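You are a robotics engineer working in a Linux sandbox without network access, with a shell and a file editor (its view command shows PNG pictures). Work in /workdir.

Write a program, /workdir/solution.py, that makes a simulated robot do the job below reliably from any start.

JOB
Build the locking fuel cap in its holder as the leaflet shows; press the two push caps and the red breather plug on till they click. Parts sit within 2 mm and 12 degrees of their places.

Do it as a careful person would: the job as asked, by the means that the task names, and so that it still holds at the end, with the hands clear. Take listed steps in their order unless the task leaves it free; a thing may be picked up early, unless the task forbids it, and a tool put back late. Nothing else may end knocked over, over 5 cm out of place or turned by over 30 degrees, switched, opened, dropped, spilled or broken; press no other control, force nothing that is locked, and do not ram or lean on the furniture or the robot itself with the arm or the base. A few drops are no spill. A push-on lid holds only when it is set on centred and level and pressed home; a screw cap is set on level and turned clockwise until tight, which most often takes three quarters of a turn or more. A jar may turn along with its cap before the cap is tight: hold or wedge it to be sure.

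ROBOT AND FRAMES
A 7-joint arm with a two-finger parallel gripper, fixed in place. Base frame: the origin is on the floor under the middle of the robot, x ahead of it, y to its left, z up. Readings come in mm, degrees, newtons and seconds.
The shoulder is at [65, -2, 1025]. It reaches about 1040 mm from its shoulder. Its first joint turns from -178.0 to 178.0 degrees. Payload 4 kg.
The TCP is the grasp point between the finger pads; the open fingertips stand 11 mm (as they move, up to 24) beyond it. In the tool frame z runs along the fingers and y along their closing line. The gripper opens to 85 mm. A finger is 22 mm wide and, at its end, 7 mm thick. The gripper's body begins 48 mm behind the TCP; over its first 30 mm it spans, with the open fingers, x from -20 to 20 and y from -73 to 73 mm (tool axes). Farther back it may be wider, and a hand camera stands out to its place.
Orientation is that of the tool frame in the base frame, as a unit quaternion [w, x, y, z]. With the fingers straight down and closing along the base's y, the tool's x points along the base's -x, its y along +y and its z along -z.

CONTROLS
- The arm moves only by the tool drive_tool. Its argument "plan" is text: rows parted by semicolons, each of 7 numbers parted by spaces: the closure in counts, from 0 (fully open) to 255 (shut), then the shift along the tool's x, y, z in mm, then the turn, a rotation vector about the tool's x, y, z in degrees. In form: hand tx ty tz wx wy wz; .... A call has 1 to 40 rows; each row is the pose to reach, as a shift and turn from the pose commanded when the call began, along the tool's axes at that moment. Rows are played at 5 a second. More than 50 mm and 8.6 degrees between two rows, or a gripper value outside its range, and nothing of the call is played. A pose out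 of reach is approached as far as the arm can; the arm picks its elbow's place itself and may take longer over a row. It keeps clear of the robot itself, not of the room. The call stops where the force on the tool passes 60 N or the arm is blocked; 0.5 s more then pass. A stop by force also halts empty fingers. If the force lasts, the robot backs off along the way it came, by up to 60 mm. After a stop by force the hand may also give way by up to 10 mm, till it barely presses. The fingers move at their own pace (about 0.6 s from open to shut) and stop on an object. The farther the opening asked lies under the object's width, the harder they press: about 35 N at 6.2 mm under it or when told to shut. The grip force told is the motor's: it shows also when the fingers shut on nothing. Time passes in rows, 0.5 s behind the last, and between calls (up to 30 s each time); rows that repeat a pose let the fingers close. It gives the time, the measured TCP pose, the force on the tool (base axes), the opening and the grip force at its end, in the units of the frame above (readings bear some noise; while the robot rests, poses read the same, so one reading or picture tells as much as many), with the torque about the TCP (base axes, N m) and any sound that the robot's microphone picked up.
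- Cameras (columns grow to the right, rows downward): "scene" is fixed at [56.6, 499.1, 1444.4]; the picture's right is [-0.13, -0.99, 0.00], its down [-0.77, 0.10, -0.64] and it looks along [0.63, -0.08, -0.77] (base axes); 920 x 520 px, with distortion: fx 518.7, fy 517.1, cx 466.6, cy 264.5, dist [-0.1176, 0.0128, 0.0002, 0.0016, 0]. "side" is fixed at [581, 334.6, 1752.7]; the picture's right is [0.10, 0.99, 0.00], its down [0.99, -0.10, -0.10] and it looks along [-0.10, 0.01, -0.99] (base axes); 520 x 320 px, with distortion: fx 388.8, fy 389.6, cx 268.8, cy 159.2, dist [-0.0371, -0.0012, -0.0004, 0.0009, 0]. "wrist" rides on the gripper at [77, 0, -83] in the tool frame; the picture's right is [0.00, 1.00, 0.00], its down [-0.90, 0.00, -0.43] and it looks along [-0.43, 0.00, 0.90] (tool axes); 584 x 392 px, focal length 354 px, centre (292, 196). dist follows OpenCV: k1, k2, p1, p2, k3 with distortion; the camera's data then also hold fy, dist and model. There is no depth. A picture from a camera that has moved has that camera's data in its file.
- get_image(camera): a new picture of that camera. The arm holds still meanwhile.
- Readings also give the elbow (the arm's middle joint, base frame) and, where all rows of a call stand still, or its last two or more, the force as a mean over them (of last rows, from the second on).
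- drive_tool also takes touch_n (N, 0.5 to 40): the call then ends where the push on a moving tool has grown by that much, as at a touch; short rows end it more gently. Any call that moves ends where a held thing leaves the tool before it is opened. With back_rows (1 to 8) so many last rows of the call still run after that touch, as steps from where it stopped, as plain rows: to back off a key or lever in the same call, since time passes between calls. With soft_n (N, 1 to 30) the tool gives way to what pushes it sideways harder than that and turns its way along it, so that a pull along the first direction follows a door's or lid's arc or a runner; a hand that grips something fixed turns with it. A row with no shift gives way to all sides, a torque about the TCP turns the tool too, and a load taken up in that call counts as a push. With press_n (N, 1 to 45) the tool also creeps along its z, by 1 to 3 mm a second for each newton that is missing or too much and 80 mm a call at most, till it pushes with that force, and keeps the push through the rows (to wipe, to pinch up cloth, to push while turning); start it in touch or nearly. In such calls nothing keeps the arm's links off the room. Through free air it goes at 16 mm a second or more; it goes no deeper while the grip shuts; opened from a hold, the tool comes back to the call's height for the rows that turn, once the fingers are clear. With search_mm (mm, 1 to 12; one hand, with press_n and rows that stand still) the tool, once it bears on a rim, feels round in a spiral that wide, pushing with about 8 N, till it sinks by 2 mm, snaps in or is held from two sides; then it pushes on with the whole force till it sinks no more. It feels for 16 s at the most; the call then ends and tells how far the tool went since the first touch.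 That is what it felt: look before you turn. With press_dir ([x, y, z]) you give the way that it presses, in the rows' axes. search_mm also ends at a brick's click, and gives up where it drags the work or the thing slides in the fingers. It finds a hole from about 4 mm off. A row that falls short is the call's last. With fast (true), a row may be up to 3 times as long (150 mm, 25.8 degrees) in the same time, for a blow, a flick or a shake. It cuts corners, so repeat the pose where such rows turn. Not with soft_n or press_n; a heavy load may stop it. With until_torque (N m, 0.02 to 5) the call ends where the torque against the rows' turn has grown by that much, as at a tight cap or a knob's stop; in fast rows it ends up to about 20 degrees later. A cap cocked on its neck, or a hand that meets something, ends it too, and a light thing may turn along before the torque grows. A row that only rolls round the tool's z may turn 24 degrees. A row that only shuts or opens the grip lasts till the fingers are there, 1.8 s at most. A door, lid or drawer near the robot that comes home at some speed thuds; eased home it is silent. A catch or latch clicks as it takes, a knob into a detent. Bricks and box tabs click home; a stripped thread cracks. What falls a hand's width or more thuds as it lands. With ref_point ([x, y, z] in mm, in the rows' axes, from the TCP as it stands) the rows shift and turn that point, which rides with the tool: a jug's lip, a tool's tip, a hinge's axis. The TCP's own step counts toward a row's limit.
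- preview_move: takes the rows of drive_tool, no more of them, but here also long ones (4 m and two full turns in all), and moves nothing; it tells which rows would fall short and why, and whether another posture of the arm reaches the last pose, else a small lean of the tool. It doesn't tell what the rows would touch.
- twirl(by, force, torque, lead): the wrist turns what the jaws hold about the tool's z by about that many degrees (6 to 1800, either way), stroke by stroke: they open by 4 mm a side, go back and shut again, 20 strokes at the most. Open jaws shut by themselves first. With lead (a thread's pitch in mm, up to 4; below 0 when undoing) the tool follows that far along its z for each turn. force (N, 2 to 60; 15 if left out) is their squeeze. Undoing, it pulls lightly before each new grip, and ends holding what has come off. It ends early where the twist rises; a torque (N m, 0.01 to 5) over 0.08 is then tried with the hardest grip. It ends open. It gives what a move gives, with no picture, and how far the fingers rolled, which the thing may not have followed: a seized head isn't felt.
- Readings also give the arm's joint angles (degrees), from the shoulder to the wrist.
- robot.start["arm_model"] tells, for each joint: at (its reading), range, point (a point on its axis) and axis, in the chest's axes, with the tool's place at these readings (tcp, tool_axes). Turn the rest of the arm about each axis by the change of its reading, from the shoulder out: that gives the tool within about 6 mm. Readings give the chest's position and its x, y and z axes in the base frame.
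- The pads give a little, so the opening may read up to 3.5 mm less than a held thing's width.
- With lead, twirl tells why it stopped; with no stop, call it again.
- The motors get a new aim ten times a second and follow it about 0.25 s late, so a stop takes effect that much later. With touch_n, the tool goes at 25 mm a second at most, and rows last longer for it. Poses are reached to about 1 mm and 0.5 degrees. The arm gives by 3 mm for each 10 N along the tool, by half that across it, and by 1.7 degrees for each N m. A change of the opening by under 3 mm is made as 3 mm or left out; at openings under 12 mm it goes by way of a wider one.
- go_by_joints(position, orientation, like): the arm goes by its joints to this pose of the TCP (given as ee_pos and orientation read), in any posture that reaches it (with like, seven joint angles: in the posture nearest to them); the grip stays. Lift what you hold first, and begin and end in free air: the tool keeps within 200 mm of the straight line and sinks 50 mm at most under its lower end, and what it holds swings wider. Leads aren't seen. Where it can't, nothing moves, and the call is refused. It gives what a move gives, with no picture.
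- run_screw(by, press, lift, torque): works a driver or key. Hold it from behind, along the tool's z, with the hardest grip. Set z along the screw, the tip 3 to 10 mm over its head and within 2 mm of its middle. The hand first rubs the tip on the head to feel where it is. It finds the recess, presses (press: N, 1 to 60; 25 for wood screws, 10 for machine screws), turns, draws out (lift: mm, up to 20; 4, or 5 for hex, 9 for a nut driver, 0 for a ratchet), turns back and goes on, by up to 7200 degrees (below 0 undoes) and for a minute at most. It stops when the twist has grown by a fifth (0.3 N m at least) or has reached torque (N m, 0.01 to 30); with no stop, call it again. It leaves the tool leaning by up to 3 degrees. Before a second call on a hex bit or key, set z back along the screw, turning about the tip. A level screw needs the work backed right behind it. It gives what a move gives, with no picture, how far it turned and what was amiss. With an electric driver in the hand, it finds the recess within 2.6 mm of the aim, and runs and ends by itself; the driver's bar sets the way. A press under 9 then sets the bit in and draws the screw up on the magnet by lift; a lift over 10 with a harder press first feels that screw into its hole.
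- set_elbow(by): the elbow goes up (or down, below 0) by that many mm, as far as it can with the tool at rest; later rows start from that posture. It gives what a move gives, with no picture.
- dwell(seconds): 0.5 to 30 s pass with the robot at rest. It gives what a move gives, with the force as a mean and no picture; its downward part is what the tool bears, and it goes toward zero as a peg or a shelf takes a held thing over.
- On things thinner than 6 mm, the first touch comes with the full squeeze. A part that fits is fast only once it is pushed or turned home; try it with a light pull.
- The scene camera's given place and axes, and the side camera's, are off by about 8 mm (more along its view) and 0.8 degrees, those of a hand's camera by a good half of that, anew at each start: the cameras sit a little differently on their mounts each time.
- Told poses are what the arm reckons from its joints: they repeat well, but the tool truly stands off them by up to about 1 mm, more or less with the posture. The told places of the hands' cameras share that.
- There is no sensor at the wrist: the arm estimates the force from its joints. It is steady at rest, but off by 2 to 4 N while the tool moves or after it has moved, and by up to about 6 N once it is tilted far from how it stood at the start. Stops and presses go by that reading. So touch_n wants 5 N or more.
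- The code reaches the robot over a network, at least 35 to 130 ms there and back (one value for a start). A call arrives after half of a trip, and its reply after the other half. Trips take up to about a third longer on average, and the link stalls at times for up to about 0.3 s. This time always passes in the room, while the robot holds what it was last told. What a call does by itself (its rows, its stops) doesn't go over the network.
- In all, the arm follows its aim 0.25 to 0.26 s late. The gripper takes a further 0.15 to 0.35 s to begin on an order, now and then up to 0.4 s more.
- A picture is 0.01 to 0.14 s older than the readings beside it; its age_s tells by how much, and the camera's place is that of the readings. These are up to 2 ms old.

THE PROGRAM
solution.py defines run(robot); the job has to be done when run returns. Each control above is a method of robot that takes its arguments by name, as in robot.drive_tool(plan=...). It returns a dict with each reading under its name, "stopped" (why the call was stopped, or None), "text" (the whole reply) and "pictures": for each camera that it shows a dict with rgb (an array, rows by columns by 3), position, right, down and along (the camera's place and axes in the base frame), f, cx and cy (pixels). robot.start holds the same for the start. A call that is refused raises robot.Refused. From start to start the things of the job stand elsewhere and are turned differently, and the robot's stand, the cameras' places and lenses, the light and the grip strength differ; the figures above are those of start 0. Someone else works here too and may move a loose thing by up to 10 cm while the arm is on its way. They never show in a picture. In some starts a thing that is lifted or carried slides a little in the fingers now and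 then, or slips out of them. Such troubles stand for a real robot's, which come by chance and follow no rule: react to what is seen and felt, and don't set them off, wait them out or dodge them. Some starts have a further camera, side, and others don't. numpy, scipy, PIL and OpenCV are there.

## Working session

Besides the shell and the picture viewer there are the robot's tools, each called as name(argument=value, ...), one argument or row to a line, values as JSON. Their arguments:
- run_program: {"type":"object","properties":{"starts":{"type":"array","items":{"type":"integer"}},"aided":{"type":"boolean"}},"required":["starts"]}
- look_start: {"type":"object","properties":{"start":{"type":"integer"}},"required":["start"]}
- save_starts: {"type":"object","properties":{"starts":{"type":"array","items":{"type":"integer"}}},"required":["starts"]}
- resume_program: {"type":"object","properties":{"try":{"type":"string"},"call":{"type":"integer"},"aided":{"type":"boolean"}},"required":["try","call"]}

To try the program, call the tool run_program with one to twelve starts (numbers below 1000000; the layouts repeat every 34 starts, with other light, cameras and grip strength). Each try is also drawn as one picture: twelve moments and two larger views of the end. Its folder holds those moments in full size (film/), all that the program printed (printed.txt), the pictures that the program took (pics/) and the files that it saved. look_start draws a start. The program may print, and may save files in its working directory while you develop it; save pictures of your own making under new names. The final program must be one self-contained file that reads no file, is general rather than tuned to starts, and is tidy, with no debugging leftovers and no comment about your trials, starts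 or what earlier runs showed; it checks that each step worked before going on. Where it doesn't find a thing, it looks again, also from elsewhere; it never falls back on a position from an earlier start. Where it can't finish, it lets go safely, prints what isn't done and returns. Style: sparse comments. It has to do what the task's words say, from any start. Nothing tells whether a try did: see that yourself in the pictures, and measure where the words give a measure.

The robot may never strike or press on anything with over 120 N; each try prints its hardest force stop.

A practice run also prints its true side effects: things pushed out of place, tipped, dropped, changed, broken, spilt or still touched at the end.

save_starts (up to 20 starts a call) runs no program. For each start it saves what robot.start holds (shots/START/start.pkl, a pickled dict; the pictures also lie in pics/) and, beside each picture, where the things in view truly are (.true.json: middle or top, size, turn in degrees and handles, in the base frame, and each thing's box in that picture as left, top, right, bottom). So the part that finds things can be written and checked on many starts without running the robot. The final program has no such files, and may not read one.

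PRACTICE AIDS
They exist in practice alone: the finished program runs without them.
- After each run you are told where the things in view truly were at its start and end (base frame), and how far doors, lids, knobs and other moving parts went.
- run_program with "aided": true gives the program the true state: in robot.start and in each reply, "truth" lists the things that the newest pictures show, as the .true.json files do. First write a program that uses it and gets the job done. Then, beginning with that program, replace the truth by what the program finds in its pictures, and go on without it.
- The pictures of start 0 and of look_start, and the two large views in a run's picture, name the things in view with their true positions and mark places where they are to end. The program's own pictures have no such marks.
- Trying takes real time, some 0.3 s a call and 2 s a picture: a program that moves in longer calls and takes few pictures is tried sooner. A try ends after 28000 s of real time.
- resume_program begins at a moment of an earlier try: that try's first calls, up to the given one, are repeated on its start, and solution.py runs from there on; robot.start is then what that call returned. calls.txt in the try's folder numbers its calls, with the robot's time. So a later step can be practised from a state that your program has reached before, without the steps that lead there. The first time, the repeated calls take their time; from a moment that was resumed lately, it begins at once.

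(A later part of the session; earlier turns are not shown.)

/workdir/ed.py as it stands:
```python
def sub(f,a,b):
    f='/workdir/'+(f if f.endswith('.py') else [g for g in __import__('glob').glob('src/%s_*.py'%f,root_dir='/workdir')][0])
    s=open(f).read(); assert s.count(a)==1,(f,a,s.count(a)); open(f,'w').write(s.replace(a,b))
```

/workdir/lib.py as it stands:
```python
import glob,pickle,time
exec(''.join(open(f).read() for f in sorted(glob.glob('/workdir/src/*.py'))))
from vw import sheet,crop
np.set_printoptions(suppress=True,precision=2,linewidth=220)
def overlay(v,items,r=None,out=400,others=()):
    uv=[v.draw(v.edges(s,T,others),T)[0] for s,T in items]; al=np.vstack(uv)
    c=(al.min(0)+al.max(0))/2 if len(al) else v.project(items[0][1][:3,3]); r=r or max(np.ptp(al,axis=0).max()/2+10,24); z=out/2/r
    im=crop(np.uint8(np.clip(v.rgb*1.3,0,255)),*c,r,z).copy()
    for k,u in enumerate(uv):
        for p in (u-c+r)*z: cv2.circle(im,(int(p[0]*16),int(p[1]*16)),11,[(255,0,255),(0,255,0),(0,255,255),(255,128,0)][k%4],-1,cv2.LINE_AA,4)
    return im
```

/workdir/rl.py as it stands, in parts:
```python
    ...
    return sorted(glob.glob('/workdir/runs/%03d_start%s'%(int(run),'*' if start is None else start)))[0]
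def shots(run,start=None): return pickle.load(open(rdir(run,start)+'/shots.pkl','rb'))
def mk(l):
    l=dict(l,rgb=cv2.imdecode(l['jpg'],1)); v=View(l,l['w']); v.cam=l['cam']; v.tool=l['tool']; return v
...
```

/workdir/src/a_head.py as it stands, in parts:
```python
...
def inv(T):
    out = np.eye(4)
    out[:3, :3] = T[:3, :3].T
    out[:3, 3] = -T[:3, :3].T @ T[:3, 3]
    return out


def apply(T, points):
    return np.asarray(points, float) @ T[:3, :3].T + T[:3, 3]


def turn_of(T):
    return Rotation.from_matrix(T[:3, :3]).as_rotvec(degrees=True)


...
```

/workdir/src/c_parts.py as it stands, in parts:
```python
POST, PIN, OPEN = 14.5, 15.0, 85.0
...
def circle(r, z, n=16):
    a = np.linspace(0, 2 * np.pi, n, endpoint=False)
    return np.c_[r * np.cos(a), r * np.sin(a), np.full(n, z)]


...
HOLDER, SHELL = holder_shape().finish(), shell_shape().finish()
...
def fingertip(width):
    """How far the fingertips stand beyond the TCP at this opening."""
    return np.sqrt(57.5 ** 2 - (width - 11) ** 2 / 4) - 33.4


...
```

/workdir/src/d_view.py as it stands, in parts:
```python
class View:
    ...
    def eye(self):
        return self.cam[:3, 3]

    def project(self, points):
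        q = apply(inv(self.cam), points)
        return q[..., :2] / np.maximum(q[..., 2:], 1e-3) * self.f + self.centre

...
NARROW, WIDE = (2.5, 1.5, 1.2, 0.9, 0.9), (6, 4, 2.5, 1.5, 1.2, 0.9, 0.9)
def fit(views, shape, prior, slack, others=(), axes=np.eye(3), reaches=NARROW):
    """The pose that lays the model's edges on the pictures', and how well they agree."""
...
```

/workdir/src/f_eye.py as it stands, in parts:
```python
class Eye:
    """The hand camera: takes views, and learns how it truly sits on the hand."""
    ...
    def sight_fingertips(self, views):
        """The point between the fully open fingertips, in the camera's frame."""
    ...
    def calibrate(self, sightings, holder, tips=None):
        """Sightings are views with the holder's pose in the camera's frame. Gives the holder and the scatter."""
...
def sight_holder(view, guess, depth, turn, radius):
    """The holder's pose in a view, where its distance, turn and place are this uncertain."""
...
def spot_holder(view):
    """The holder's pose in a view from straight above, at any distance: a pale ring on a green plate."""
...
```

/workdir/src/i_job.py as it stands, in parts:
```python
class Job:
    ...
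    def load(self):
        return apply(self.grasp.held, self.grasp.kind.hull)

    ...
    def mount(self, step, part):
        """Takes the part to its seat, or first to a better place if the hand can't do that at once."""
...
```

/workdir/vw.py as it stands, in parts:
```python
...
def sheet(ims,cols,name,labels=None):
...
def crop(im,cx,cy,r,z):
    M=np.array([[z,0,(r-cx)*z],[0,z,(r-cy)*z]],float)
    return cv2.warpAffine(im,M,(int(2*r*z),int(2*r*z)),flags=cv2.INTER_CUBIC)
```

run_program(
  starts=[20,21,23,24,25,26,27],
  aided=true,
)

```text
start 20: the program ran to its end; ended at 791 s after 505 calls; force stops 0; side effects: none; picture: runs/042_start20/film.png
truly, at the start (base frame, mm): fuel cap barrel middle [458.0, 324.0, 755.0], turned -20.0 degrees; seal spring middle [311.0, 473.0, 763.0], turned -41.0 degrees; seal plate middle [384.0, 410.0, 761.0], turned -41.0 degrees; rubber gasket middle [248.0, 400.0, 762.0], turned -41.0 degrees; latch body middle [471.0, 401.0, 749.0], turned 73.0 degrees; drive cam middle [562.0, 39.0, 757.0], turned -93.0 degrees; brass latch middle [642.0, 51.0, 757.0], turned -43.0 degrees; brass latch middle [678.0, 5.0, 757.0], turned -57.0 degrees; latch cover middle [666.0, 106.0, 761.0], turned -41.0 degrees; push cap middle [817.0, 107.0, 745.0], turned 60.0 degrees; push cap middle [493.0, 129.0, 745.0], turned 18.0 degrees; breather plug middle [740.0, 159.0, 746.0], turned -88.0 degrees; latch board middle [661.0, 30.0, 751.0], turned -51.0 degrees; fuel cap shell middle [522.0, 253.0, 771.0], turned -45.0 degrees
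truly, at the end (base frame, mm): fuel cap barrel middle [522.0, 253.0, 768.0], turned -44.0 degrees; seal spring middle [522.0, 254.0, 756.0], turned -70.0 degrees; seal plate middle [522.0, 254.0, 760.0], turned -71.0 degrees; rubber gasket middle [523.0, 253.0, 764.0], turned -102.0 degrees; latch body middle [522.0, 253.0, 776.0], turned -45.0 degrees; drive cam middle [522.0, 253.0, 779.0], turned -44.0 degrees; brass latch middle [510.0, 266.0, 779.0], turned 136.0 degrees; brass latch middle [534.0, 242.0, 779.0], turned -45.0 degrees; latch cover middle [522.0, 253.0, 786.0], turned -45.0 degrees; push cap middle [512.0, 243.0, 792.0], turned 89.0 degrees; push cap middle [533.0, 264.0, 792.0], turned 49.0 degrees; breather plug middle [522.0, 253.0, 790.0], turned 176.0 degrees; fuel cap shell middle [522.0, 253.0, 771.0], turned -45.0 degrees; latch board middle [660.0, 31.0, 751.0], turned -51.0 degrees; leaflet middle [698.0, 492.0, 873.0], turned -33.0 degrees; ring board middle [315.0, 405.0, 751.0], turned -40.0 degrees
The fuel cap is built.

start 21: the program ran to its end; ended at 657 s after 435 calls; force stops 0; side effects: none; picture: runs/042_start21/film.png
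truly, at the start (base frame, mm): fuel cap barrel middle [374.0, 227.0, 755.0], turned -157.0 degrees; seal spring middle [315.0, 444.0, 763.0], turned -46.0 degrees; seal plate middle [382.0, 375.0, 761.0], turned -46.0 degrees; rubber gasket middle [246.0, 378.0, 762.0], turned -46.0 degrees; latch body middle [298.0, 592.0, 749.0], turned -63.0 degrees; drive cam middle [663.0, 61.0, 757.0], turned 144.0 degrees; brass latch middle [588.0, 107.0, 757.0], turned -54.0 degrees; brass latch middle [615.0, 56.0, 757.0], turned -68.0 degrees; latch cover middle [623.0, 156.0, 761.0], turned -52.0 degrees; push cap middle [549.0, 316.0, 745.0], turned 140.0 degrees; push cap middle [402.0, 196.0, 745.0], turned 75.0 degrees; breather plug middle [630.0, 287.0, 746.0], turned 114.0 degrees; fuel cap shell middle [486.0, 288.0, 771.0], turned -45.0 degrees; ring board middle [314.0, 376.0, 751.0], turned -46.0 degrees; latch board middle [603.0, 83.0, 751.0], turned -62.0 degrees
truly, at the end (base frame, mm): fuel cap barrel middle [487.0, 289.0, 768.0], turned 135.0 degrees; seal spring middle [487.0, 289.0, 756.0], turned -62.0 degrees; seal plate middle [487.0, 289.0, 760.0], turned -62.0 degrees; rubber gasket middle [487.0, 289.0, 764.0], turned -104.0 degrees; latch body middle [487.0, 289.0, 776.0], turned 134.0 degrees; drive cam middle [487.0, 289.0, 779.0], turned 135.0 degrees; brass latch middle [475.0, 302.0, 779.0], turned 135.0 degrees; brass latch middle [499.0, 276.0, 779.0], turned -46.0 degrees; latch cover middle [487.0, 289.0, 786.0], turned -45.0 degrees; push cap middle [476.0, 279.0, 792.0], turned 139.0 degrees; push cap middle [497.0, 299.0, 792.0], turned 90.0 degrees; breather plug middle [487.0, 289.0, 790.0], turned 144.0 degrees; fuel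 cap shell middle [487.0, 289.0, 771.0], turned -45.0 degrees; ring board middle [314.0, 376.0, 751.0], turned -46.0 degrees; latch board middle [603.0, 83.0, 751.0], turned -62.0 degrees; leaflet middle [773.0, 417.0, 873.0], turned -35.0 degrees
The fuel cap is built.

start 23: the program ran to its end; ended at 728 s after 475 calls; force stops 0; side effects: none; picture: runs/042_start23/film.png
truly, at the start (base frame, mm): fuel cap barrel middle [728.0, 289.0, 755.0], turned 40.0 degrees; seal spring middle [389.0, 423.0, 763.0], turned -18.0 degrees; seal plate middle [480.0, 394.0, 761.0], turned -18.0 degrees; rubber gasket middle [359.0, 332.0, 762.0], turned -18.0 degrees; latch body middle [402.0, 239.0, 749.0], turned -132.0 degrees; drive cam middle [605.0, 157.0, 745.0], turned 95.0 degrees; brass latch middle [709.0, 109.0, 757.0], turned -36.0 degrees; brass latch middle [750.0, 68.0, 757.0], turned -50.0 degrees; latch cover middle [727.0, 166.0, 761.0], turned -34.0 degrees; push cap middle [815.0, -37.0, 745.0], turned -173.0 degrees; push cap middle [637.0, 5.0, 745.0], turned -114.0 degrees; breather plug middle [673.0, 96.0, 758.0], turned -132.0 degrees; fuel cap shell middle [593.0, 253.0, 771.0], turned -45.0 degrees; latch board middle [730.0, 91.0, 751.0], turned -44.0 degrees; ring board middle [420.0, 363.0, 751.0], turned -18.0 degrees; leaflet middle [767.0, 469.0, 873.0], turned -44.0 degrees
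truly, at the end (base frame, mm): fuel cap barrel middle [593.0, 253.0, 768.0], turned 136.0 degrees; seal spring middle [593.0, 254.0, 756.0], turned -48.0 degrees; seal plate middle [593.0, 253.0, 760.0], turned -32.0 degrees; rubber gasket middle [594.0, 253.0, 764.0], turned -63.0 degrees; latch body middle [593.0, 253.0, 776.0], turned 135.0 degrees; drive cam middle [593.0, 253.0, 779.0], turned 137.0 degrees; brass latch middle [605.0, 241.0, 779.0], turned -47.0 degrees; brass latch middle [581.0, 265.0, 779.0], turned 136.0 degrees; latch cover middle [593.0, 254.0, 786.0], turned -44.0 degrees; push cap middle [583.0, 243.0, 792.0], turned -110.0 degrees; push cap middle [603.0, 264.0, 792.0], turned -82.0 degrees; breather plug middle [593.0, 254.0, 790.0], turned -100.0 degrees; fuel cap shell middle [593.0, 253.0, 771.0], turned -45.0 degrees; latch board middle [730.0, 91.0, 751.0], turned -44.0 degrees; ring board middle [420.0, 363.0, 751.0], turned -18.0 degrees; leaflet middle [767.0, 469.0, 873.0], turned -44.0 degrees
The fuel cap is built.

start 24: the program ran to its end; ended at 752 s after 469 calls; force stops 0; side effects: none; picture: runs/042_start24/film.png
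truly, at the start (base frame, mm): fuel cap barrel middle [654.0, 506.0, 755.0], turned 22.0 degrees; seal spring middle [341.0, 542.0, 763.0], turned -38.0 degrees; seal plate middle [416.0, 482.0, 761.0], turned -38.0 degrees; rubber gasket middle [281.0, 466.0, 762.0], turned -38.0 degrees; latch body middle [460.0, 380.0, 749.0], turned -136.0 degrees; drive cam middle [796.0, 361.0, 745.0], turned 101.0 degrees; brass latch middle [674.0, 282.0, 757.0], turned -37.0 degrees; brass latch middle [715.0, 241.0, 757.0], turned -51.0 degrees; latch cover middle [693.0, 339.0, 761.0], turned -35.0 degrees; push cap middle [532.0, 189.0, 745.0], turned -76.0 degrees; push cap middle [744.0, 100.0, 745.0], turned -40.0 degrees; breather plug middle [631.0, 301.0, 758.0], turned -54.0 degrees; white-marked lever middle [901.0, -127.0, 761.0], turned -45.0 degrees; latch board middle [695.0, 264.0, 751.0], turned -45.0 degrees
truly, at the end (base frame, mm): fuel cap barrel middle [558.0, 430.0, 768.0], turned -43.0 degrees; seal spring middle [558.0, 431.0, 756.0], turned -69.0 degrees; seal plate middle [558.0, 431.0, 760.0], turned -53.0 degrees; rubber gasket middle [558.0, 431.0, 764.0], turned -81.0 degrees; latch body middle [557.0, 430.0, 776.0], turned -43.0 degrees; drive cam middle [558.0, 430.0, 779.0], turned 135.0 degrees; brass latch middle [545.0, 442.0, 779.0], turned 135.0 degrees; brass latch middle [570.0, 418.0, 779.0], turned -43.0 degrees; latch cover middle [558.0, 430.0, 786.0], turned -44.0 degrees; push cap middle [547.0, 420.0, 792.0], turned -60.0 degrees; push cap middle [568.0, 441.0, 792.0], turned 6.0 degrees; breather plug middle [558.0, 430.0, 790.0], turned -38.0 degrees; fuel cap shell middle [558.0, 430.0, 771.0], turned -44.0 degrees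; latch board middle [695.0, 264.0, 751.0], turned -45.0 degrees; ring board middle [349.0, 474.0, 751.0], turned -38.0 degrees; leaflet middle [781.0, 605.0, 873.0], turned -34.0 degrees
The fuel cap is built.

start 25: the program ran to its end; ended at 461 s after 282 calls; force stops 1, the hardest at 60 N; side effects: none; picture: runs/042_start25/film.png
truly, at the start (base frame, mm): fuel cap barrel middle [636.0, 299.0, 755.0], turned -20.0 degrees; seal spring middle [235.0, 595.0, 763.0], turned -24.0 degrees; seal plate middle [323.0, 556.0, 761.0], turned -24.0 degrees; rubber gasket middle [196.0, 507.0, 762.0], turned -24.0 degrees; latch body middle [435.0, 460.0, 749.0], turned -179.0 degrees; drive cam middle [372.0, 249.0, 745.0], turned 7.0 degrees; brass latch middle [489.0, 126.0, 757.0], turned -6.0 degrees; brass latch middle [545.0, 111.0, 757.0], turned -20.0 degrees; latch cover middle [476.0, 184.0, 761.0], turned -4.0 degrees; push cap middle [511.0, 452.0, 745.0], turned 153.0 degrees; push cap middle [561.0, 355.0, 745.0], turned -25.0 degrees; breather plug middle [535.0, 178.0, 758.0], turned 142.0 degrees; latch board middle [517.0, 120.0, 751.0], turned -14.0 degrees; fuel cap shell middle [416.0, 359.0, 771.0], turned -45.0 degrees
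truly, at the end (base frame, mm): fuel cap barrel middle [416.0, 359.0, 768.0], turned 137.0 degrees; seal spring middle [415.0, 359.0, 756.0], turned -53.0 degrees; seal plate middle [416.0, 359.0, 760.0], turned -53.0 degrees; rubber gasket middle [416.0, 360.0, 764.0], turned -67.0 degrees; latch body middle [416.0, 359.0, 776.0], turned -44.0 degrees; drive cam middle [420.0, 355.0, 782.0], turned -46.0 degrees; brass latch middle [489.0, 126.0, 757.0], turned -6.0 degrees; brass latch middle [545.0, 111.0, 757.0], turned -20.0 degrees; latch cover middle [476.0, 184.0, 761.0], turned -4.0 degrees; push cap middle [511.0, 452.0, 745.0], turned 153.0 degrees; push cap middle [561.0, 355.0, 745.0], turned -25.0 degrees; breather plug middle [535.0, 178.0, 758.0], turned 142.0 degrees
Trying again, as a part slipped out.
Stopped, as the cam wasn't found. Not fitted: cam, latch, latch, cover, cap, cap, plug.

start 26: the program ran to its end; ended at 795 s after 513 calls; force stops 0; side effects: none; picture: runs/042_start26/film.png
truly, at the start (base frame, mm): fuel cap barrel middle [515.0, 66.0, 755.0], turned -176.0 degrees; seal spring middle [414.0, 494.0, 763.0], turned -55.0 degrees; seal plate middle [469.0, 415.0, 761.0], turned -55.0 degrees; rubber gasket middle [336.0, 438.0, 762.0], turned -55.0 degrees; latch body middle [465.0, 104.0, 749.0], turned 84.0 degrees; drive cam middle [423.0, 243.0, 745.0], turned -136.0 degrees; brass latch middle [639.0, 105.0, 757.0], turned -37.0 degrees; brass latch middle [680.0, 64.0, 757.0], turned -51.0 degrees; latch cover middle [658.0, 163.0, 761.0], turned -35.0 degrees; push cap middle [642.0, 252.0, 745.0], turned 32.0 degrees; push cap middle [562.0, 64.0, 757.0], turned 38.0 degrees; breather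 plug middle [704.0, 83.0, 758.0], turned 95.0 degrees; ring board middle [402.0, 427.0, 751.0], turned -55.0 degrees; fuel cap shell middle [522.0, 253.0, 771.0], turned -45.0 degrees
truly, at the end (base frame, mm): fuel cap barrel middle [522.0, 253.0, 768.0], turned 135.0 degrees; seal spring middle [522.0, 254.0, 756.0], turned -82.0 degrees; seal plate middle [523.0, 254.0, 760.0], turned -78.0 degrees; rubber gasket middle [523.0, 254.0, 764.0], turned -39.0 degrees; latch body middle [522.0, 254.0, 776.0], turned 135.0 degrees; drive cam middle [522.0, 253.0, 779.0], turned 135.0 degrees; brass latch middle [510.0, 266.0, 779.0], turned 136.0 degrees; brass latch middle [535.0, 241.0, 779.0], turned -45.0 degrees; latch cover middle [522.0, 254.0, 786.0], turned 136.0 degrees; push cap middle [512.0, 243.0, 792.0], turned 48.0 degrees; push cap middle [532.0, 264.0, 792.0], turned 69.0 degrees; breather plug middle [522.0, 254.0, 790.0], turned -135.0 degrees; fuel cap shell middle [522.0, 253.0, 771.0], turned -45.0 degrees; latch board middle [660.0, 87.0, 751.0], turned -45.0 degrees; ring board middle [403.0, 427.0, 751.0], turned -55.0 degrees; leaflet middle [803.0, 403.0, 873.0], turned -44.0 degrees
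Trying again, as a part slipped out.
Trying again, as a part slipped out.
The fuel cap is built.

start 27: the program ran to its end; ended at 752 s after 496 calls; force stops 0; side effects: none; picture: runs/042_start27/film.png
truly, at the start (base frame, mm): fuel cap barrel middle [702.0, 104.0, 755.0], turned 137.0 degrees; seal spring middle [326.0, 575.0, 763.0], turned -49.0 degrees; seal plate middle [388.0, 502.0, 761.0], turned -49.0 degrees; rubber gasket middle [253.0, 512.0, 762.0], turned -49.0 degrees; latch body middle [452.0, 168.0, 749.0], turned -170.0 degrees; drive cam middle [611.0, 396.0, 745.0], turned 72.0 degrees; brass latch middle [604.0, 224.0, 757.0], turned -41.0 degrees; brass latch middle [642.0, 180.0, 757.0], turned -55.0 degrees; latch cover middle [627.0, 280.0, 761.0], turned -39.0 degrees; push cap middle [553.0, 200.0, 757.0], turned 165.0 degrees; push cap middle [410.0, 274.0, 745.0], turned -127.0 degrees; breather plug middle [389.0, 323.0, 746.0], turned -89.0 degrees; latch board middle [624.0, 204.0, 751.0], turned -49.0 degrees
truly, at the end (base frame, mm): fuel cap barrel middle [487.0, 360.0, 768.0], turned 138.0 degrees; seal spring middle [487.0, 360.0, 756.0], turned -80.0 degrees; seal plate middle [487.0, 359.0, 760.0], turned -65.0 degrees; rubber gasket middle [487.0, 360.0, 764.0], turned -69.0 degrees; latch body middle [487.0, 360.0, 776.0], turned 136.0 degrees; drive cam middle [486.0, 360.0, 779.0], turned -44.0 degrees; brass latch middle [474.0, 372.0, 779.0], turned 135.0 degrees; brass latch middle [498.0, 348.0, 779.0], turned -45.0 degrees; latch cover middle [487.0, 360.0, 786.0], turned -44.0 degrees; push cap middle [497.0, 370.0, 792.0], turned 155.0 degrees; push cap middle [477.0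, 349.0, 792.0], turned -126.0 degrees; breather plug middle [487.0, 360.0, 790.0], turned -88.0 degrees; fuel cap shell middle [487.0, 360.0, 771.0], turned -44.0 degrees; latch board middle [623.0, 205.0, 751.0], turned -49.0 degrees; ring board middle [321.0, 507.0, 751.0], turned -49.0 degrees; leaflet middle [607.0, 632.0, 873.0], turned -50.0 degrees
Trying again, as a part slipped out.
Trying again, as the cap didn't come up.
The fuel cap is built.
```

```bash
cd /workdir && python sm.py 42 | cut -c1-700; awk '/======== 5 cam/{c++} c>=1' runs/042_start25/log.txt | cut -c1-230 | head -50; for s in 26 27; do grep -B3 -A3 "TROUBLE" runs/042_start$s/log.txt | cut -c1-190; done
```

```text
042_start20 791s z737.82 n12|barrel ex(0.47 d2 t0/0)|spring ex(0.63 d2 t0/0)|plate ex(0.94 d2 t0/0)|body ex(0.64 d2 t0/0)|cam ex(0.74 d2 t0/0)|latch ex(0.78 d2 t0/0)|latch ex(0.81 d2 t0/0)|cover ex(0.91 d2 t0/0)|cap ex(0.92 d2 t0/0)|cap ex(0.81 d2 t0/0) RELOC ex(0.90 d2 t0/0)|plug ex(0.00 d73 t0/90) SRCH0 ex(0.74 d2 t90/90) RELOC ex(0.64 d2 t90/90) RELOC ex(0.85 d2 t0/0) => OK
042_start21 657s z740.47 n12|spring ex(0.73 d2 t0/0) => OK
042_start23 728s z739.99 n12|barrel RELOC|latch sp|cap RELOC => OK
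042_start24 752s z740.19 n12|barrel RELOC|cam RELOC|latch sp => OK
042_start25 461s z740.39 n12|barrel seat(0.39 -0.3 0.2 -0.1 p22)|spring ex(0.74 d2 t0/0)|gasket [stopped in row 2: the force on the tool passed its limit at  @151]|cam [left @208] <rt slipped out pic 66 @208> seat(0.08 0.0 0.5 -0.2 p68) ex(0.42 d2 t82/58) SRCH0 SRCH1 seat(0.06 -0.1 0.4 -0.3 p77) ex(0.36 d3 t90/58) SRCH2 SRCH3 SRCH4 SRCH5 => Stopped, as the cam wasn't found. Not fitted: cam, latch, latch, cover, cap, cap, plug.
042_start26 795s z737.82 n12|barrel ex(0.60 d2 t0/0) sp|spring ex(0.69 d2 t0/0)|plate ex(0.97 d2 t0/0) [left @107] <rt slipped out pic 37 @107> seat(0.00 -0.3 0.2 5.0 p39) ex(0.00 d72 t0/11) SRCH0 ex(0.92 d2 t11/11)|body ex(0.71 d2 t0/0)|cam ex(0.77 d2 t0/0)|latch ex(0.82 d2 t0/0)|latch ex(0.81 d2 t0/0)|cover ex(0.87 d2 t0/0)|cap ex(0.88 d2 t0/0)|cap ex(0.93 d2 t0/0)|plug ex(0.58 d1 t147/38) RELOC [left @441] <rt slipped out pic 133 @441> ex(0.00 d34 t0/90) SRCH0 ex(0.63 d2 t90/90) RELOC ex(0.82 d2 t0/0) => OK
042_start27 752s z740.41 n12|barrel seat(0.38 -0.0 0.6 -0.1 p21)|gasket <rt slipped out pic 46 @134> ex(0.00 d68 t0/0) SRCH0|latch sp|cap [left @351] <didn't come up pic 110 @351> ex(0.82 d1 t90/89) RELOC => OK
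 191   312  advance ======== 5 cam
 196   320    examine -> cam 0.68 at [372.19 249.37 740.39] yaw 10 tilt 0 TRUE d[-0.2 -0.4 -0.4] yaw 7.0 tilt 0 foot 740.0 pic 62
 196   320   take tilt 0 yaw -80 open 27 give 1.0 cost 5 swing 0 posture [332.07  27.28  61.89]
 199   325    take fit pic 63 q 0.84 d [-0.07  0.08  0.  ] r [-0.    0.   -0.39]
 201   328    . {'touch_n': 8} z 770.5 F [0.8, 3.1, 0.0] w 27.6  
 202   328    take fit pic 64 q 0.84 d [ 0.32 -0.11  0.  ] r [-0.    0.   -0.52]
 204   331   take -> w 13.2 f 32.4
 205   331    measure_load fit pic 65 q 0.66 d [-0.11  0.22  0.  ] r [ 0.    0.   -0.18]
 205   331    measure_load fit pic 65 q 0.65 d [-0.01  0.81  0.06] r [ 5.9   0.05 -0.  ]
 205   331    measure_load fit pic 65 q 0.30 d [ 0.01 -0.34  0.52] r [-2.43 -0.02  0.  ]
 205   331    measure_load fit pic 65 q 0.67 d [-0.01  0.28  0.4 ] r [ 0.01  0.   -0.  ]
 205   331    measure_load fit pic 65 q 0.66 d [-0.   -0.12  1.77] r [ 0.21  0.   -0.  ]
 205   331    measure_load fit pic 65 q 0.68 d [-0.02 -0.21  0.67] r [-5.56 -0.05  0.  ]
 205   331    measure_load fit pic 65 q 0.67 d [-0.01 -0.48  2.01] r [-5.03 -0.04  0.  ]
 206   334     lag 9 [ 0.02  0.36 -0.49] [ 0.02  0.36 -0.49]
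 207   334      measure_load fit pic 66 q 0.54 d [ 0.38 -0.08  0.  ] r [ 0.   -0.   -0.76]
 207   334      measure_load fit pic 66 q 0.53 d [-0.03  0.75 -0.19] r [ 6.31  0.14 -0.  ]
 207   334      measure_load fit pic 66 q 0.46 d [-0.14  0.01  0.95] r [ 6.04  0.13 -0.  ]
 207   334      measure_load fit pic 66 q 0.53 d [-0.01  0.12  0.16] r [ 0.09  0.   -0.  ]
 207   334      measure_load fit pic 66 q 0.54 d [ 0.01 -0.23  1.63] r [ 0.18  0.   -0.  ]
 207   334      measure_load fit pic 66 q 0.52 d [ 0.01 -0.25  0.57] r [-5.48 -0.12  0.  ]
 207   334      measure_load fit pic 66 q 0.53 d [ 0.02 -0.52  1.91] r [-5.12 -0.11  0.  ]
 207   334      shell_in fit pic 66 q 0.72 d [0.1  0.13 0.12] r [-0.  0.  0.]
 208   335     . {} z 817.1 F [-0.3, 2.0, 0.1] w 3.6 stopped in row 2: the held thing left the tool; the commanded pose is now the measured one ['stopped in row 2: the held thing left the tool; the commanded pose is now the measur
 208   335     TROUBLE a part slipped out pic 66
 208   335  recover 
 209   336  advance ======== 5 cam
 214   344      measure_shell fit pic 68 q 0.71 d [-0.08 -0.01  0.  ] r [ 0.   -0.   -0.13]
 214   344      measure_shell fit pic 68 q 0.71 d [-0.08 -0.01  0.  ] r [ 0.   -0.   -0.13]
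 214   344    examine_seat -> 0.08 d [ 0.01  0.46 -0.16] tilt 2 pic 68 TRUE d[ 4.5 -5.2  2.6] yaw -46.0 tilt 58 foot 774.0
 214   344    examine -> cam 0.42 at [422.91 360.98 782.54] yaw 108 tilt 82 TRUE d[ 0.3 -2.2 -1.3] yaw -46.0 tilt 58 foot 774.0 pic 68
 214   344    search_for ('cam', 0)
 219   358    search_for -> []
 219   358    search_for ('cam', 1)
 230   372    search_for -> []
 235   382      measure_shell fit pic 77 q 0.71 d [ 0.04 -0.    0.  ] r [ 0.   -0.   -0.01]
 235   382      measure_shell fit pic 77 q 0.71 d [ 0.04 -0.    0.  ] r [ 0.   -0.   -0.01]
 235   382    examine_seat -> 0.06 d [-0.08  0.38 -0.29] tilt 1 pic 77 TRUE d[ 4.4 -5.1  2.6] yaw -46.0 tilt 58 foot 774.0
 235   382    examine -> cam 0.36 at [423.15 360.47 784.99] yaw 112 tilt 90 TRUE d[-0.1 -1.5 -3. ] yaw -46.0 tilt 58 foot 774.0 pic 77
 235   382    search_for ('cam', 2)
 246   403    search_for -> []
 246   403    search_for ('cam', 3)
 257   418    search_for -> []
 257   418    search_for ('cam', 4)
 268   438    search_for -> []
 268   438    search_for ('cam', 5)
 279   456    search_for -> []
 279   456  recover 
 282   461  END
 106   169    measure_load fit pic 37 q 0.53 d [ 0.53 -0.17  0.24] r [0.01 1.33 0.  ]
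 106   169    measure_load fit pic 37 q 0.55 d [ 0.45 -0.05  0.83] r [0.01 2.39 0.  ]
 107   171     . {} z 817.6 F [-2.0, -0.3, -0.1] w 50.4 stopped in row 7: the held thing left the tool; the commanded pose is now the measured one ['stopped in row 7: the held thing left the
 107   171     TROUBLE a part slipped out pic 37
 107   171  recover 
 108   173  advance ======== 2 plate
 113   180      measure_shell fit pic 39 q 0.69 d [0.01 0.02 0.  ] r [0.   0.   0.18]
--
 440   679    take -> w 15.5 f 30.5
 440   679    put_down 
 441   681     . {} z 798.8 F [-0.2, -0.5, -0.6] w 6.3 stopped in row 7: the held thing left the tool; the commanded pose is now the measured one ['stopped in row 7: the held thing left the 
 441   681     TROUBLE a part slipped out pic 133
 441   681  recover 
 442   683  advance ======== 11 plug
 447   692    examine -> plug 0.00 at [671.41  49.6  749.82] yaw 0 tilt 0 TRUE d[33.6 20.4  3.2] yaw 114.0 tilt 90 foot 752.0 pic 135
 133   219    measure_load fit pic 46 q 0.80 d [-0.07  1.34 -0.31] r [ 5.25  0.01 -2.44]
 133   219    measure_load fit pic 46 q 0.70 d [-0.94  1.31 -0.63] r [ 1.24  0.   -0.58]
 134   221     . {} z 823.1 F [-0.3, 0.2, -2.1] w 0.0 stopped in row 8: the held thing left the tool; the commanded pose is now the measured one ['stopped in row 8: the held thing left the t
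 134   221     TROUBLE a part slipped out pic 46
 134   221  recover 
 135   223  advance ======== 3 gasket
 140   231    examine -> gasket 0.00 at [442.74 386.79 740.41] yaw 0 tilt 0 TRUE d[-67.7  45.2  10.9] yaw -68.0 tilt 0 foot 752.0 pic 48
--
 348   535    . {'touch_n': 8} z 780.5 F [1.4, -0.4, 2.9] w 25.3  
 349   535    take fit pic 110 q 0.71 d [ 0.06 -0.32 -0.  ] r [ 0. -0. -0.]
 351   538    . {} z 806.9 F [0.0, -0.6, -0.6] w 2.9 stopped in row 4: the held thing left the tool; the commanded pose is now the measured one ['stopped in row 4: the held thing left the to
 351   538    TROUBLE the cap didn't come up pic 110
 351   538  recover 
 352   540  advance ======== 9 cap
 357   547    examine -> cap 0.82 at [535.   190.38 758.31] yaw 158 tilt 90 TRUE d[-0.5  1.4 -0.3] yaw 63.0 tilt 89 foot 750.0 pic 112
```

```bash
cd /workdir && awk '$1>=138 && $1<=160' runs/042_start25/log.txt | grep -v " lag \| fit pic" | cut -c1-330; grep -h set_up runs/04[12]*/log.txt | cut -c12-120; python rl.py 42 25 65,66,67,68 50
```

```text
 141   227  advance ======== 3 gasket
 146   235    examine_seat -> 0.77 d [-0.85 -0.25  3.57] tilt 7 pic 49 TRUE d[-0.6  0.4  1.7] yaw -67.0 tilt 5 foot 761.0
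 146   235   press home z 788.2
 149   241    . {'touch_n': 8} z 791.1 F [0.8, 0.3, 5.8] w 47.2  
 150   243    . {'press_n': 18} z 790.4 F [-1.6, -0.2, 17.9] w 48.4  
 151   244    . {'press_n': 30} z 787.9 F [1.2, -0.3, 1.4] w 47.2 stopped in row 2: the force on the tool passed its limit at 60 N (the readings are from after the stop); the commanded pose is now the measured one ['stopped in row 2: the force on the tool passed its limit at 60 N (the readings are from after the stop); the comma
 155   252    . {'touch_n': 8} z 788.0 F [0.0, 1.4, 2.9] w 47.2  
 156   254    . {'press_n': 18} z 787.4 F [-3.5, -2.4, 17.8] w 48.0  
 157   256  advance ======== 3 gasket
 set_up -> holder [556.89 359.44 740.27] yaw -45.0 fault [ 0.8  -2.35 -1.67] [ 0.07 -0.28 -0.05] flats 3 leaf
 set_up -> holder [497.69 310.04 739.97] yaw -90.0 fault [-4.42 -0.9  -3.33] [-0.08  0.57 -0.46] flats 3 leaf
 set_up -> holder [485.72 358.56 739.5 ] yaw -44.9 fault [-4.03  1.45  9.67] [ 0.18  0.03 -0.75] flats 3 leaf
 set_up -> holder [592.59 253.23 740.22] yaw -44.9 fault [ 3.69  1.2  -2.39] [-0.41  0.14 -0.62] flats 3 leaf
 set_up -> holder [486.01 288.58 739.76] yaw -44.9 fault [-1.53 -1.03  5.19] [ 0.29  0.04 -0.27] flats 3 leaf
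 set_up -> holder [521.7  394.35 739.87] yaw -44.9 fault [-4.41  1.45 -5.44] [ 0.05  0.08 -0.06] flats 3 leaf
 set_up -> holder [521.73 254.03 737.82] yaw -44.9 fault [-1.61 -1.26 13.86] [ 0.47 -0.25  0.06] flats 3 leaf
 set_up -> holder [486.76 288.73 740.47] yaw -44.9 fault [-2.45 -5.14 -1.51] [ 0.26  0.13 -0.17] flats 3 leaf
 set_up -> holder [592.48 253.38 739.99] yaw -44.9 fault [ 1.13 -0.03 -7.88] [ 0.   -0.04 -0.26] flats 3 leaf
 set_up -> holder [557.32 429.65 740.19] yaw -45.0 fault [-4.92 -3.86 -3.12] [0.23 0.19 0.04] flats 3 leaflet
 set_up -> holder [415.82 359.57 740.39] yaw -44.9 fault [ 0.76 -1.71 -2.33] [ 0.26  0.31 -0.08] flats 3 leaf
 set_up -> holder [521.52 253.07 737.82] yaw -44.7 fault [4.99 1.44 8.76] [ 0.34  0.3  -0.54] flats 3 leaflet
 set_up -> holder [486.99 358.82 740.41] yaw -45.0 fault [ 1.17 -1.65  1.96] [ 0.29 -0.14 -0.33] flats 3 leaf
```

View /workdir/pics/a.png

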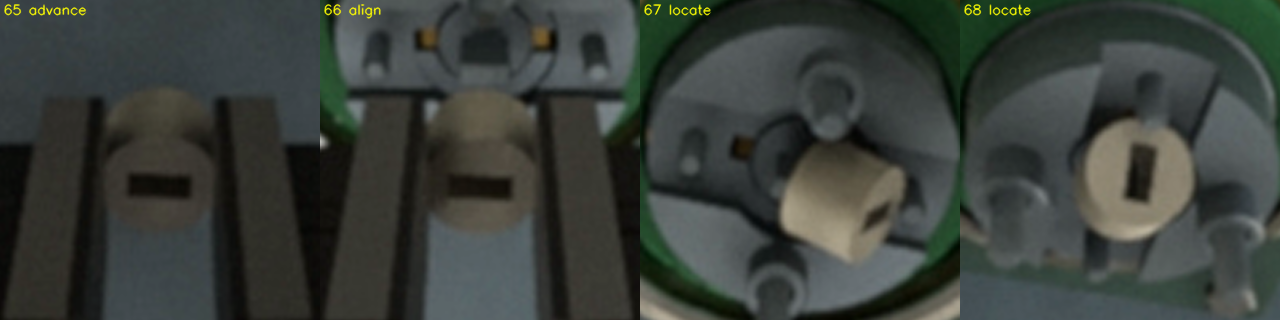

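```bash
cd /workdir && cat > q.py <<'E'
from rl import *
def recal(run,st,show=False):
    L=shots(run,st); idx=[i for i,l in enumerate(L) if l['tag']=='set_up']
    V=[mk(L[i]) for i in idx]; holder=L[idx[-1]+1]['holder']; fin=L[idx[-1]+1]
    fault=inv(mk(fin).told)@fin['cam']
    class A: pass
    e=Eye.__new__(Eye); e.mount=inv(V[-1].tool)@V[-1].told; S=[]
    for v in V[-8:]:
        v.cam=v.told@fault; T,q=sight_holder(v,holder,6,2,6)
        if q>.5: S.append((v,inv(v.cam)@T))
    h0,s0=e.calibrate(S,holder); f0=e.fault.copy(); close=V[-5:]
    tips=e.sight_fingertips(close); off=apply(e.mount@e.fault,tips)-Z*fingertip(OPEN)
    h1,s1=e.calibrate(S,holder,tips)
    print(run,st,len(S),'no tips z %.2f'%h0[2,3],f0[:3,3],'%.2f'%s0,'tips off',off,'z %.2f %.2f'%(h1[2,3],s1),'logged %.2f'%holder[2,3])
    return close,e,off,f0
if __name__=='__main__':
    ims=[]
    for run,st in ((42,20),(42,26),(42,21),(41,15)):
        close,e,off,f0=recal(run,st); v=close[1]; v.cam=v.told@f0
        for y in (-OPEN/2,OPEN/2):
            P=np.c_[np.linspace(-7,7,8),np.full(8,y),np.full(8,fingertip(OPEN))]
            a=v.project(apply(v.tool,P)); b=v.project(apply(v.tool,P+off)); c=a.mean(0); r=32
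            im=crop(np.uint8(np.clip(v.rgb*1.8,0,255)),*c,r,5).copy()
            for u,col in ((a,(255,0,255)),(b,(0,255,0))):
                for p in (u-c+r)*5: cv2.circle(im,(int(p[0]*16),int(p[1]*16)),16,col,-1,cv2.LINE_AA,4)
            ims.append(im)
    sheet(ims,4,'a',['20','20','26','26','21','21','15','15'])
E
python q.py
```

```text
42 20 7 no tips z 739.60 [-1.08 -0.11 12.08] 0.72 tips off [ 0.   -0.25 -0.29] z 739.33 0.71 logged 737.82
42 26 7 no tips z 739.79 [4.56 2.47 6.83] 0.75 tips off [ 0.   -0.01 -0.18] z 739.61 0.74 logged 737.82
42 21 7 no tips z 741.56 [-2.67 -4.61 -2.56] 0.60 tips off [ 0.   -0.07 -1.15] z 740.43 0.60 logged 740.47
41 15 7 no tips z 740.82 [-4.25  2.05  8.36] 0.76 tips off [ 0.   -0.33 -1.41] z 739.48 0.78 logged 739.50
```

View /workdir/pics/a.png

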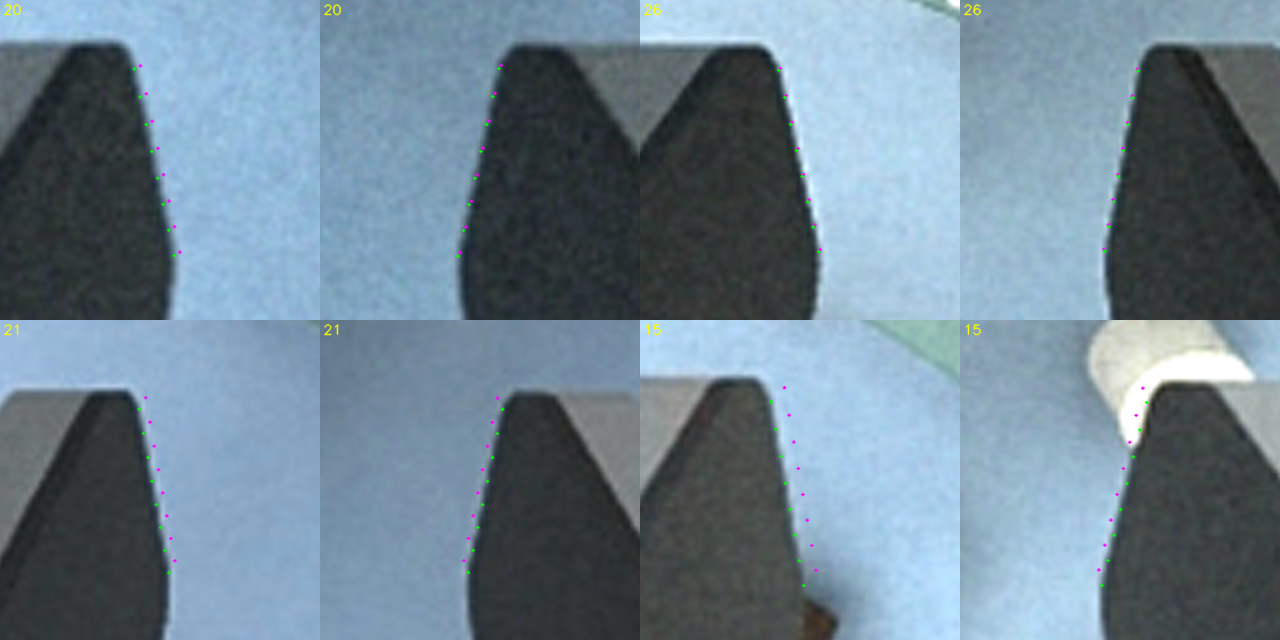

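```bash
cd /workdir && cat > q.py <<'E'
from rl import *
def replay(run,st,verbose=True):
    L=shots(run,st); idx=[i for i,l in enumerate(L) if l['tag']=='set_up']
    V=[mk(L[i]) for i in idx]
    class A: pass
    e=Eye.__new__(Eye); e.mount=inv(V[-1].tool)@V[-1].told; e.fault=np.eye(4); S=[]
    for v in V: v.cam=v.told
    k=0
    while True:
        holder,q=spot_holder(V[k]); k+=1
        if q>.5: break
    survey=V[k:k+5]; close=V[k+5:]
    for v,d in [(survey[j],(24,4,20)) for j in (2,1,3)]+[(c,(16,2,16)) for c in close]:
        v.cam=v.told@e.fault
        T,q=sight_holder(v,holder,*d)
        if q>.5: S.append((v,inv(v.cam)@T))
        holder,s=e.calibrate(S,holder)
        if verbose: print('  q %.2f'%q,T[:3,3],turn_of(T),'->',holder[:3,3],e.fault[:3,3],turn_of(e.fault),'%.2f'%s)
    tips=e.sight_fingertips(close); off=apply(e.mount@e.fault,tips)-Z*fingertip(OPEN)
    h1,s1=e.calibrate(S,holder,tips)
    print(run,st,len(close),'tips off',off,'z %.2f %.2f'%(h1[2,3],s1),e.fault[:3,3],'logged %.2f'%L[idx[-1]+1]['holder'][2,3])
if __name__=='__main__':
    replay(42,20); replay(42,26)
E
python q.py
```

```text
  q 0.84 [526.64 252.13 748.65] [ -0.03   0.06 -44.91] -> [526.73 252.13 748.64] [ 0. -0. -0.] [-0.01  0.01  0.  ] 0.02
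  q 0.84 [527.14 249.56 752.06] [ -0.04  -0.3  -44.81] -> [520.19 249.07 749.83] [-6.08 -0.88  0.26] [-0.06 -0.15  0.09] 0.53
  q 0.86 [522.02 247.85 746.59] [ -0.11   0.14 -45.17] -> [523.56 250.5  748.64] [-3.   -1.93  0.31] [-0.17 -0.1   0.21] 0.70
  q 0.76 [519.65 254.56 751.81] [ -0.03  -0.42 -45.14] -> [521.81 252.47 732.67] [-3.02 -3.38 19.32] [ 0.02 -0.2  -0.03] 0.94
  q 0.76 [522.83 252.08 732.43] [  0.12  -0.51 -44.72] -> [521.97 252.83 735.44] [-2.42 -2.45 16.33] [ 0.17 -0.24 -0.04] 0.89
  q 0.78 [520.67 253.01 735.23] [ -0.43  -0.48 -44.79] -> [521.52 253.88 734.43] [-1.11 -3.46 16.84] [ 0.21 -0.42 -0.14] 0.83
  q 0.74 [521.84 254.18 734.53] [ -0.02   0.59 -44.88] -> [521.73 253.92 734.93] [-0.99 -2.93 16.49] [ 0.28 -0.41 -0.13] 0.81
  q 0.78 [521.59 254.91 735.18] [ -0.04   0.35 -44.72] -> [521.76 254.01 735.5 ] [-1.11 -2.41 15.97] [ 0.39 -0.36 -0.13] 0.83
42 20 5 tips off [ 0.    0.2  -0.07] z 735.43 0.82 [-1.31 -2.49 16.04] logged 737.82
  q 0.85 [514.74 249.5  744.25] [ -0.05   0.26 -45.18] -> [515.12 249.43 744.2 ] [-0.  0. -0.] [-0.03  0.04 -0.  ] 0.08
  q 0.88 [516.38 251.84 749.57] [ -0.1   -0.04 -45.19] -> [521.52 248.62 745.28] [3.99 2.1  0.44] [-0.27  0.21 -0.23] 0.62
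  q 0.86 [523.39 247.6  742.52] [ -0.02   0.17 -45.11] -> [524.42 250.09 744.97] [ 6.73  0.97 -0.46] [-0.39  0.24 -0.1 ] 0.74
  q 0.87 [522.52 254.98 747.69] [ -0.02  -0.66 -45.11] -> [520.67 254.22 732.26] [ 4.69 -2.96 14.05] [-0.1   0.35 -0.64] 0.90
  q 0.84 [521.02 253.34 731.61] [ -0.06  -0.48 -44.65] -> [522.04 253.51 733.51] [ 4.75 -0.91 12.92] [-0.    0.46 -0.5 ] 0.86
  q 0.82 [521.47 251.67 732.37] [ -0.76   0.08 -44.73] -> [521.08 253.18 735.09] [ 4.35 -0.92 10.83] [ 0.01  0.38 -0.52] 0.92
  q 0.79 [521.96 253.31 735.59] [ -0.09   0.51 -44.72] -> [521.42 253.1  735.55] [ 4.43 -0.28 10.78] [ 0.08  0.4  -0.49] 0.94
  q 0.81 [521.16 253.16 736.37] [  0.09   0.5  -44.75] -> [521.39 253.12 736.08] [ 4.43  0.18 10.36] [ 0.17  0.4  -0.51] 0.91
42 26 5 tips off [ 0.   -0.85  1.58] z 737.62 1.03 [5.01 1.27 8.95] logged 737.82
```

```bash
cd /workdir && python - <<'E'
from ed import sub
sub('f',"for reach in (3, 2, 1.2, 0.9):","for reach in (9, 9, *WIDE):")
E
cat > q.py <<'E'
from rl import *
from multiprocessing import Pool
cv2.setNumThreads(1)
def replay(d):
    L=pickle.load(open(d+'/shots.pkl','rb')); idx=[i for i,l in enumerate(L) if l['tag']=='set_up']
    V=[mk(L[i]) for i in idx]
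    e=Eye.__new__(Eye); e.mount=inv(V[-1].tool)@V[-1].told; e.fault=np.eye(4); S=[]
    for v in V: v.cam=v.told
    k=0
    while True:
        holder,q=spot_holder(V[k]); k+=1
        if q>.5: break
    survey=V[k:k+5]; close=V[k+5:]
    for v,dd in [(survey[j],(24,4,20)) for j in (2,1,3)]+[(c,(16,2,16)) for c in close]:
        v.cam=v.told@e.fault
        T,q=sight_holder(v,holder,*dd)
        if q>.5: S.append((v,inv(v.cam)@T))
        holder,s=e.calibrate(S,holder)
    z0=holder[2,3]; views=[v for v,_ in S]
    tips=e.sight_fingertips(views); off=apply(e.mount@e.fault,tips)-Z*fingertip(OPEN)
    h1,s1=e.calibrate(S,holder,tips); f1=e.fault[:3,3].copy()
    S=[(v,inv(v.cam)@fit([v],HOLDER,h1,(3,3,3,.3,.3,1))[0]) for v in views]
    tips=e.sight_fingertips(views)
    h2,s2=e.calibrate(S,h1,tips)
    return '%s z0 %.2f z1 %.2f %.2f z2 %.2f %.2f df %s logged %.2f'%(d[5:],z0,h1[2,3],s1,h2[2,3],s2,e.fault[:3,3]-f1,L[idx[-1]+1]['holder'][2,3])
if __name__=='__main__':
    with Pool(2) as P: print('\n'.join(P.map(replay,sorted(glob.glob('runs/036_*')+glob.glob('runs/04[12]_*')),1)))
E
python q.py
```

```text
036_start2 z0 740.06 z1 739.10 0.81 z2 739.17 0.74 df [0.04 0.11 0.02] logged 739.07
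036_start3 z0 739.11 z1 740.20 1.28 z2 740.23 0.78 df [ 0.31  0.21 -0.  ] logged 740.14
036_start4 z0 740.90 z1 740.19 0.75 z2 740.16 0.66 df [-0.01  0.03  0.  ] logged 740.14
036_start5 z0 737.21 z1 740.21 0.76 z2 740.18 0.68 df [ 0.2  -0.05  0.01] logged 740.22
036_start6 z0 739.23 z1 740.30 0.60 z2 740.27 0.52 df [ 0.    0.06 -0.  ] logged 740.24
036_start8 z0 737.28 z1 740.29 1.11 z2 740.50 0.58 df [ 0.11 -0.16  0.01] logged 740.42
041_start13 z0 739.03 z1 740.25 0.65 z2 740.34 0.56 df [-0.02  0.08  0.  ] logged 740.27
041_start14 z0 741.03 z1 740.02 0.94 z2 740.05 0.69 df [-0.07  0.05 -0.01] logged 739.97
041_start15 z0 737.13 z1 739.45 0.87 z2 739.41 0.77 df [ 0.07 -0.11 -0.01] logged 739.50
041_start16 z0 740.03 z1 740.20 0.64 z2 740.21 0.55 df [-0.03 -0.22 -0.  ] logged 740.22
041_start18 z0 739.85 z1 739.77 0.83 z2 739.81 0.59 df [-0.1   0.15 -0.01] logged 739.76
041_start19 z0 739.04 z1 739.92 0.90 z2 739.95 0.87 df [-0.1  -0.05  0.01] logged 739.87
042_start20 z0 735.50 z1 739.44 0.90 z2 739.35 0.78 df [ 0.18 -0.12 -0.01] logged 737.82
042_start21 z0 740.28 z1 740.48 0.76 z2 740.46 0.70 df [-0.05  0.02 -0.  ] logged 740.47
042_start23 z0 738.02 z1 739.96 0.65 z2 739.98 0.56 df [ 0.08 -0.12 -0.  ] logged 739.99
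042_start24 z0 740.36 z1 740.16 0.97 z2 740.19 0.61 df [-0.    0.22 -0.02] logged 740.19
042_start25 z0 740.37 z1 740.36 0.71 z2 740.37 0.66 df [-0.03  0.12  0.  ] logged 740.39
042_start26 z0 736.08 z1 739.65 0.96 z2 739.64 0.61 df [ 0.15 -0.15 -0.01] logged 737.82
042_start27 z0 739.22 z1 740.37 0.81 z2 740.37 0.80 df [ 0.09  0.23 -0.  ] logged 740.41
```

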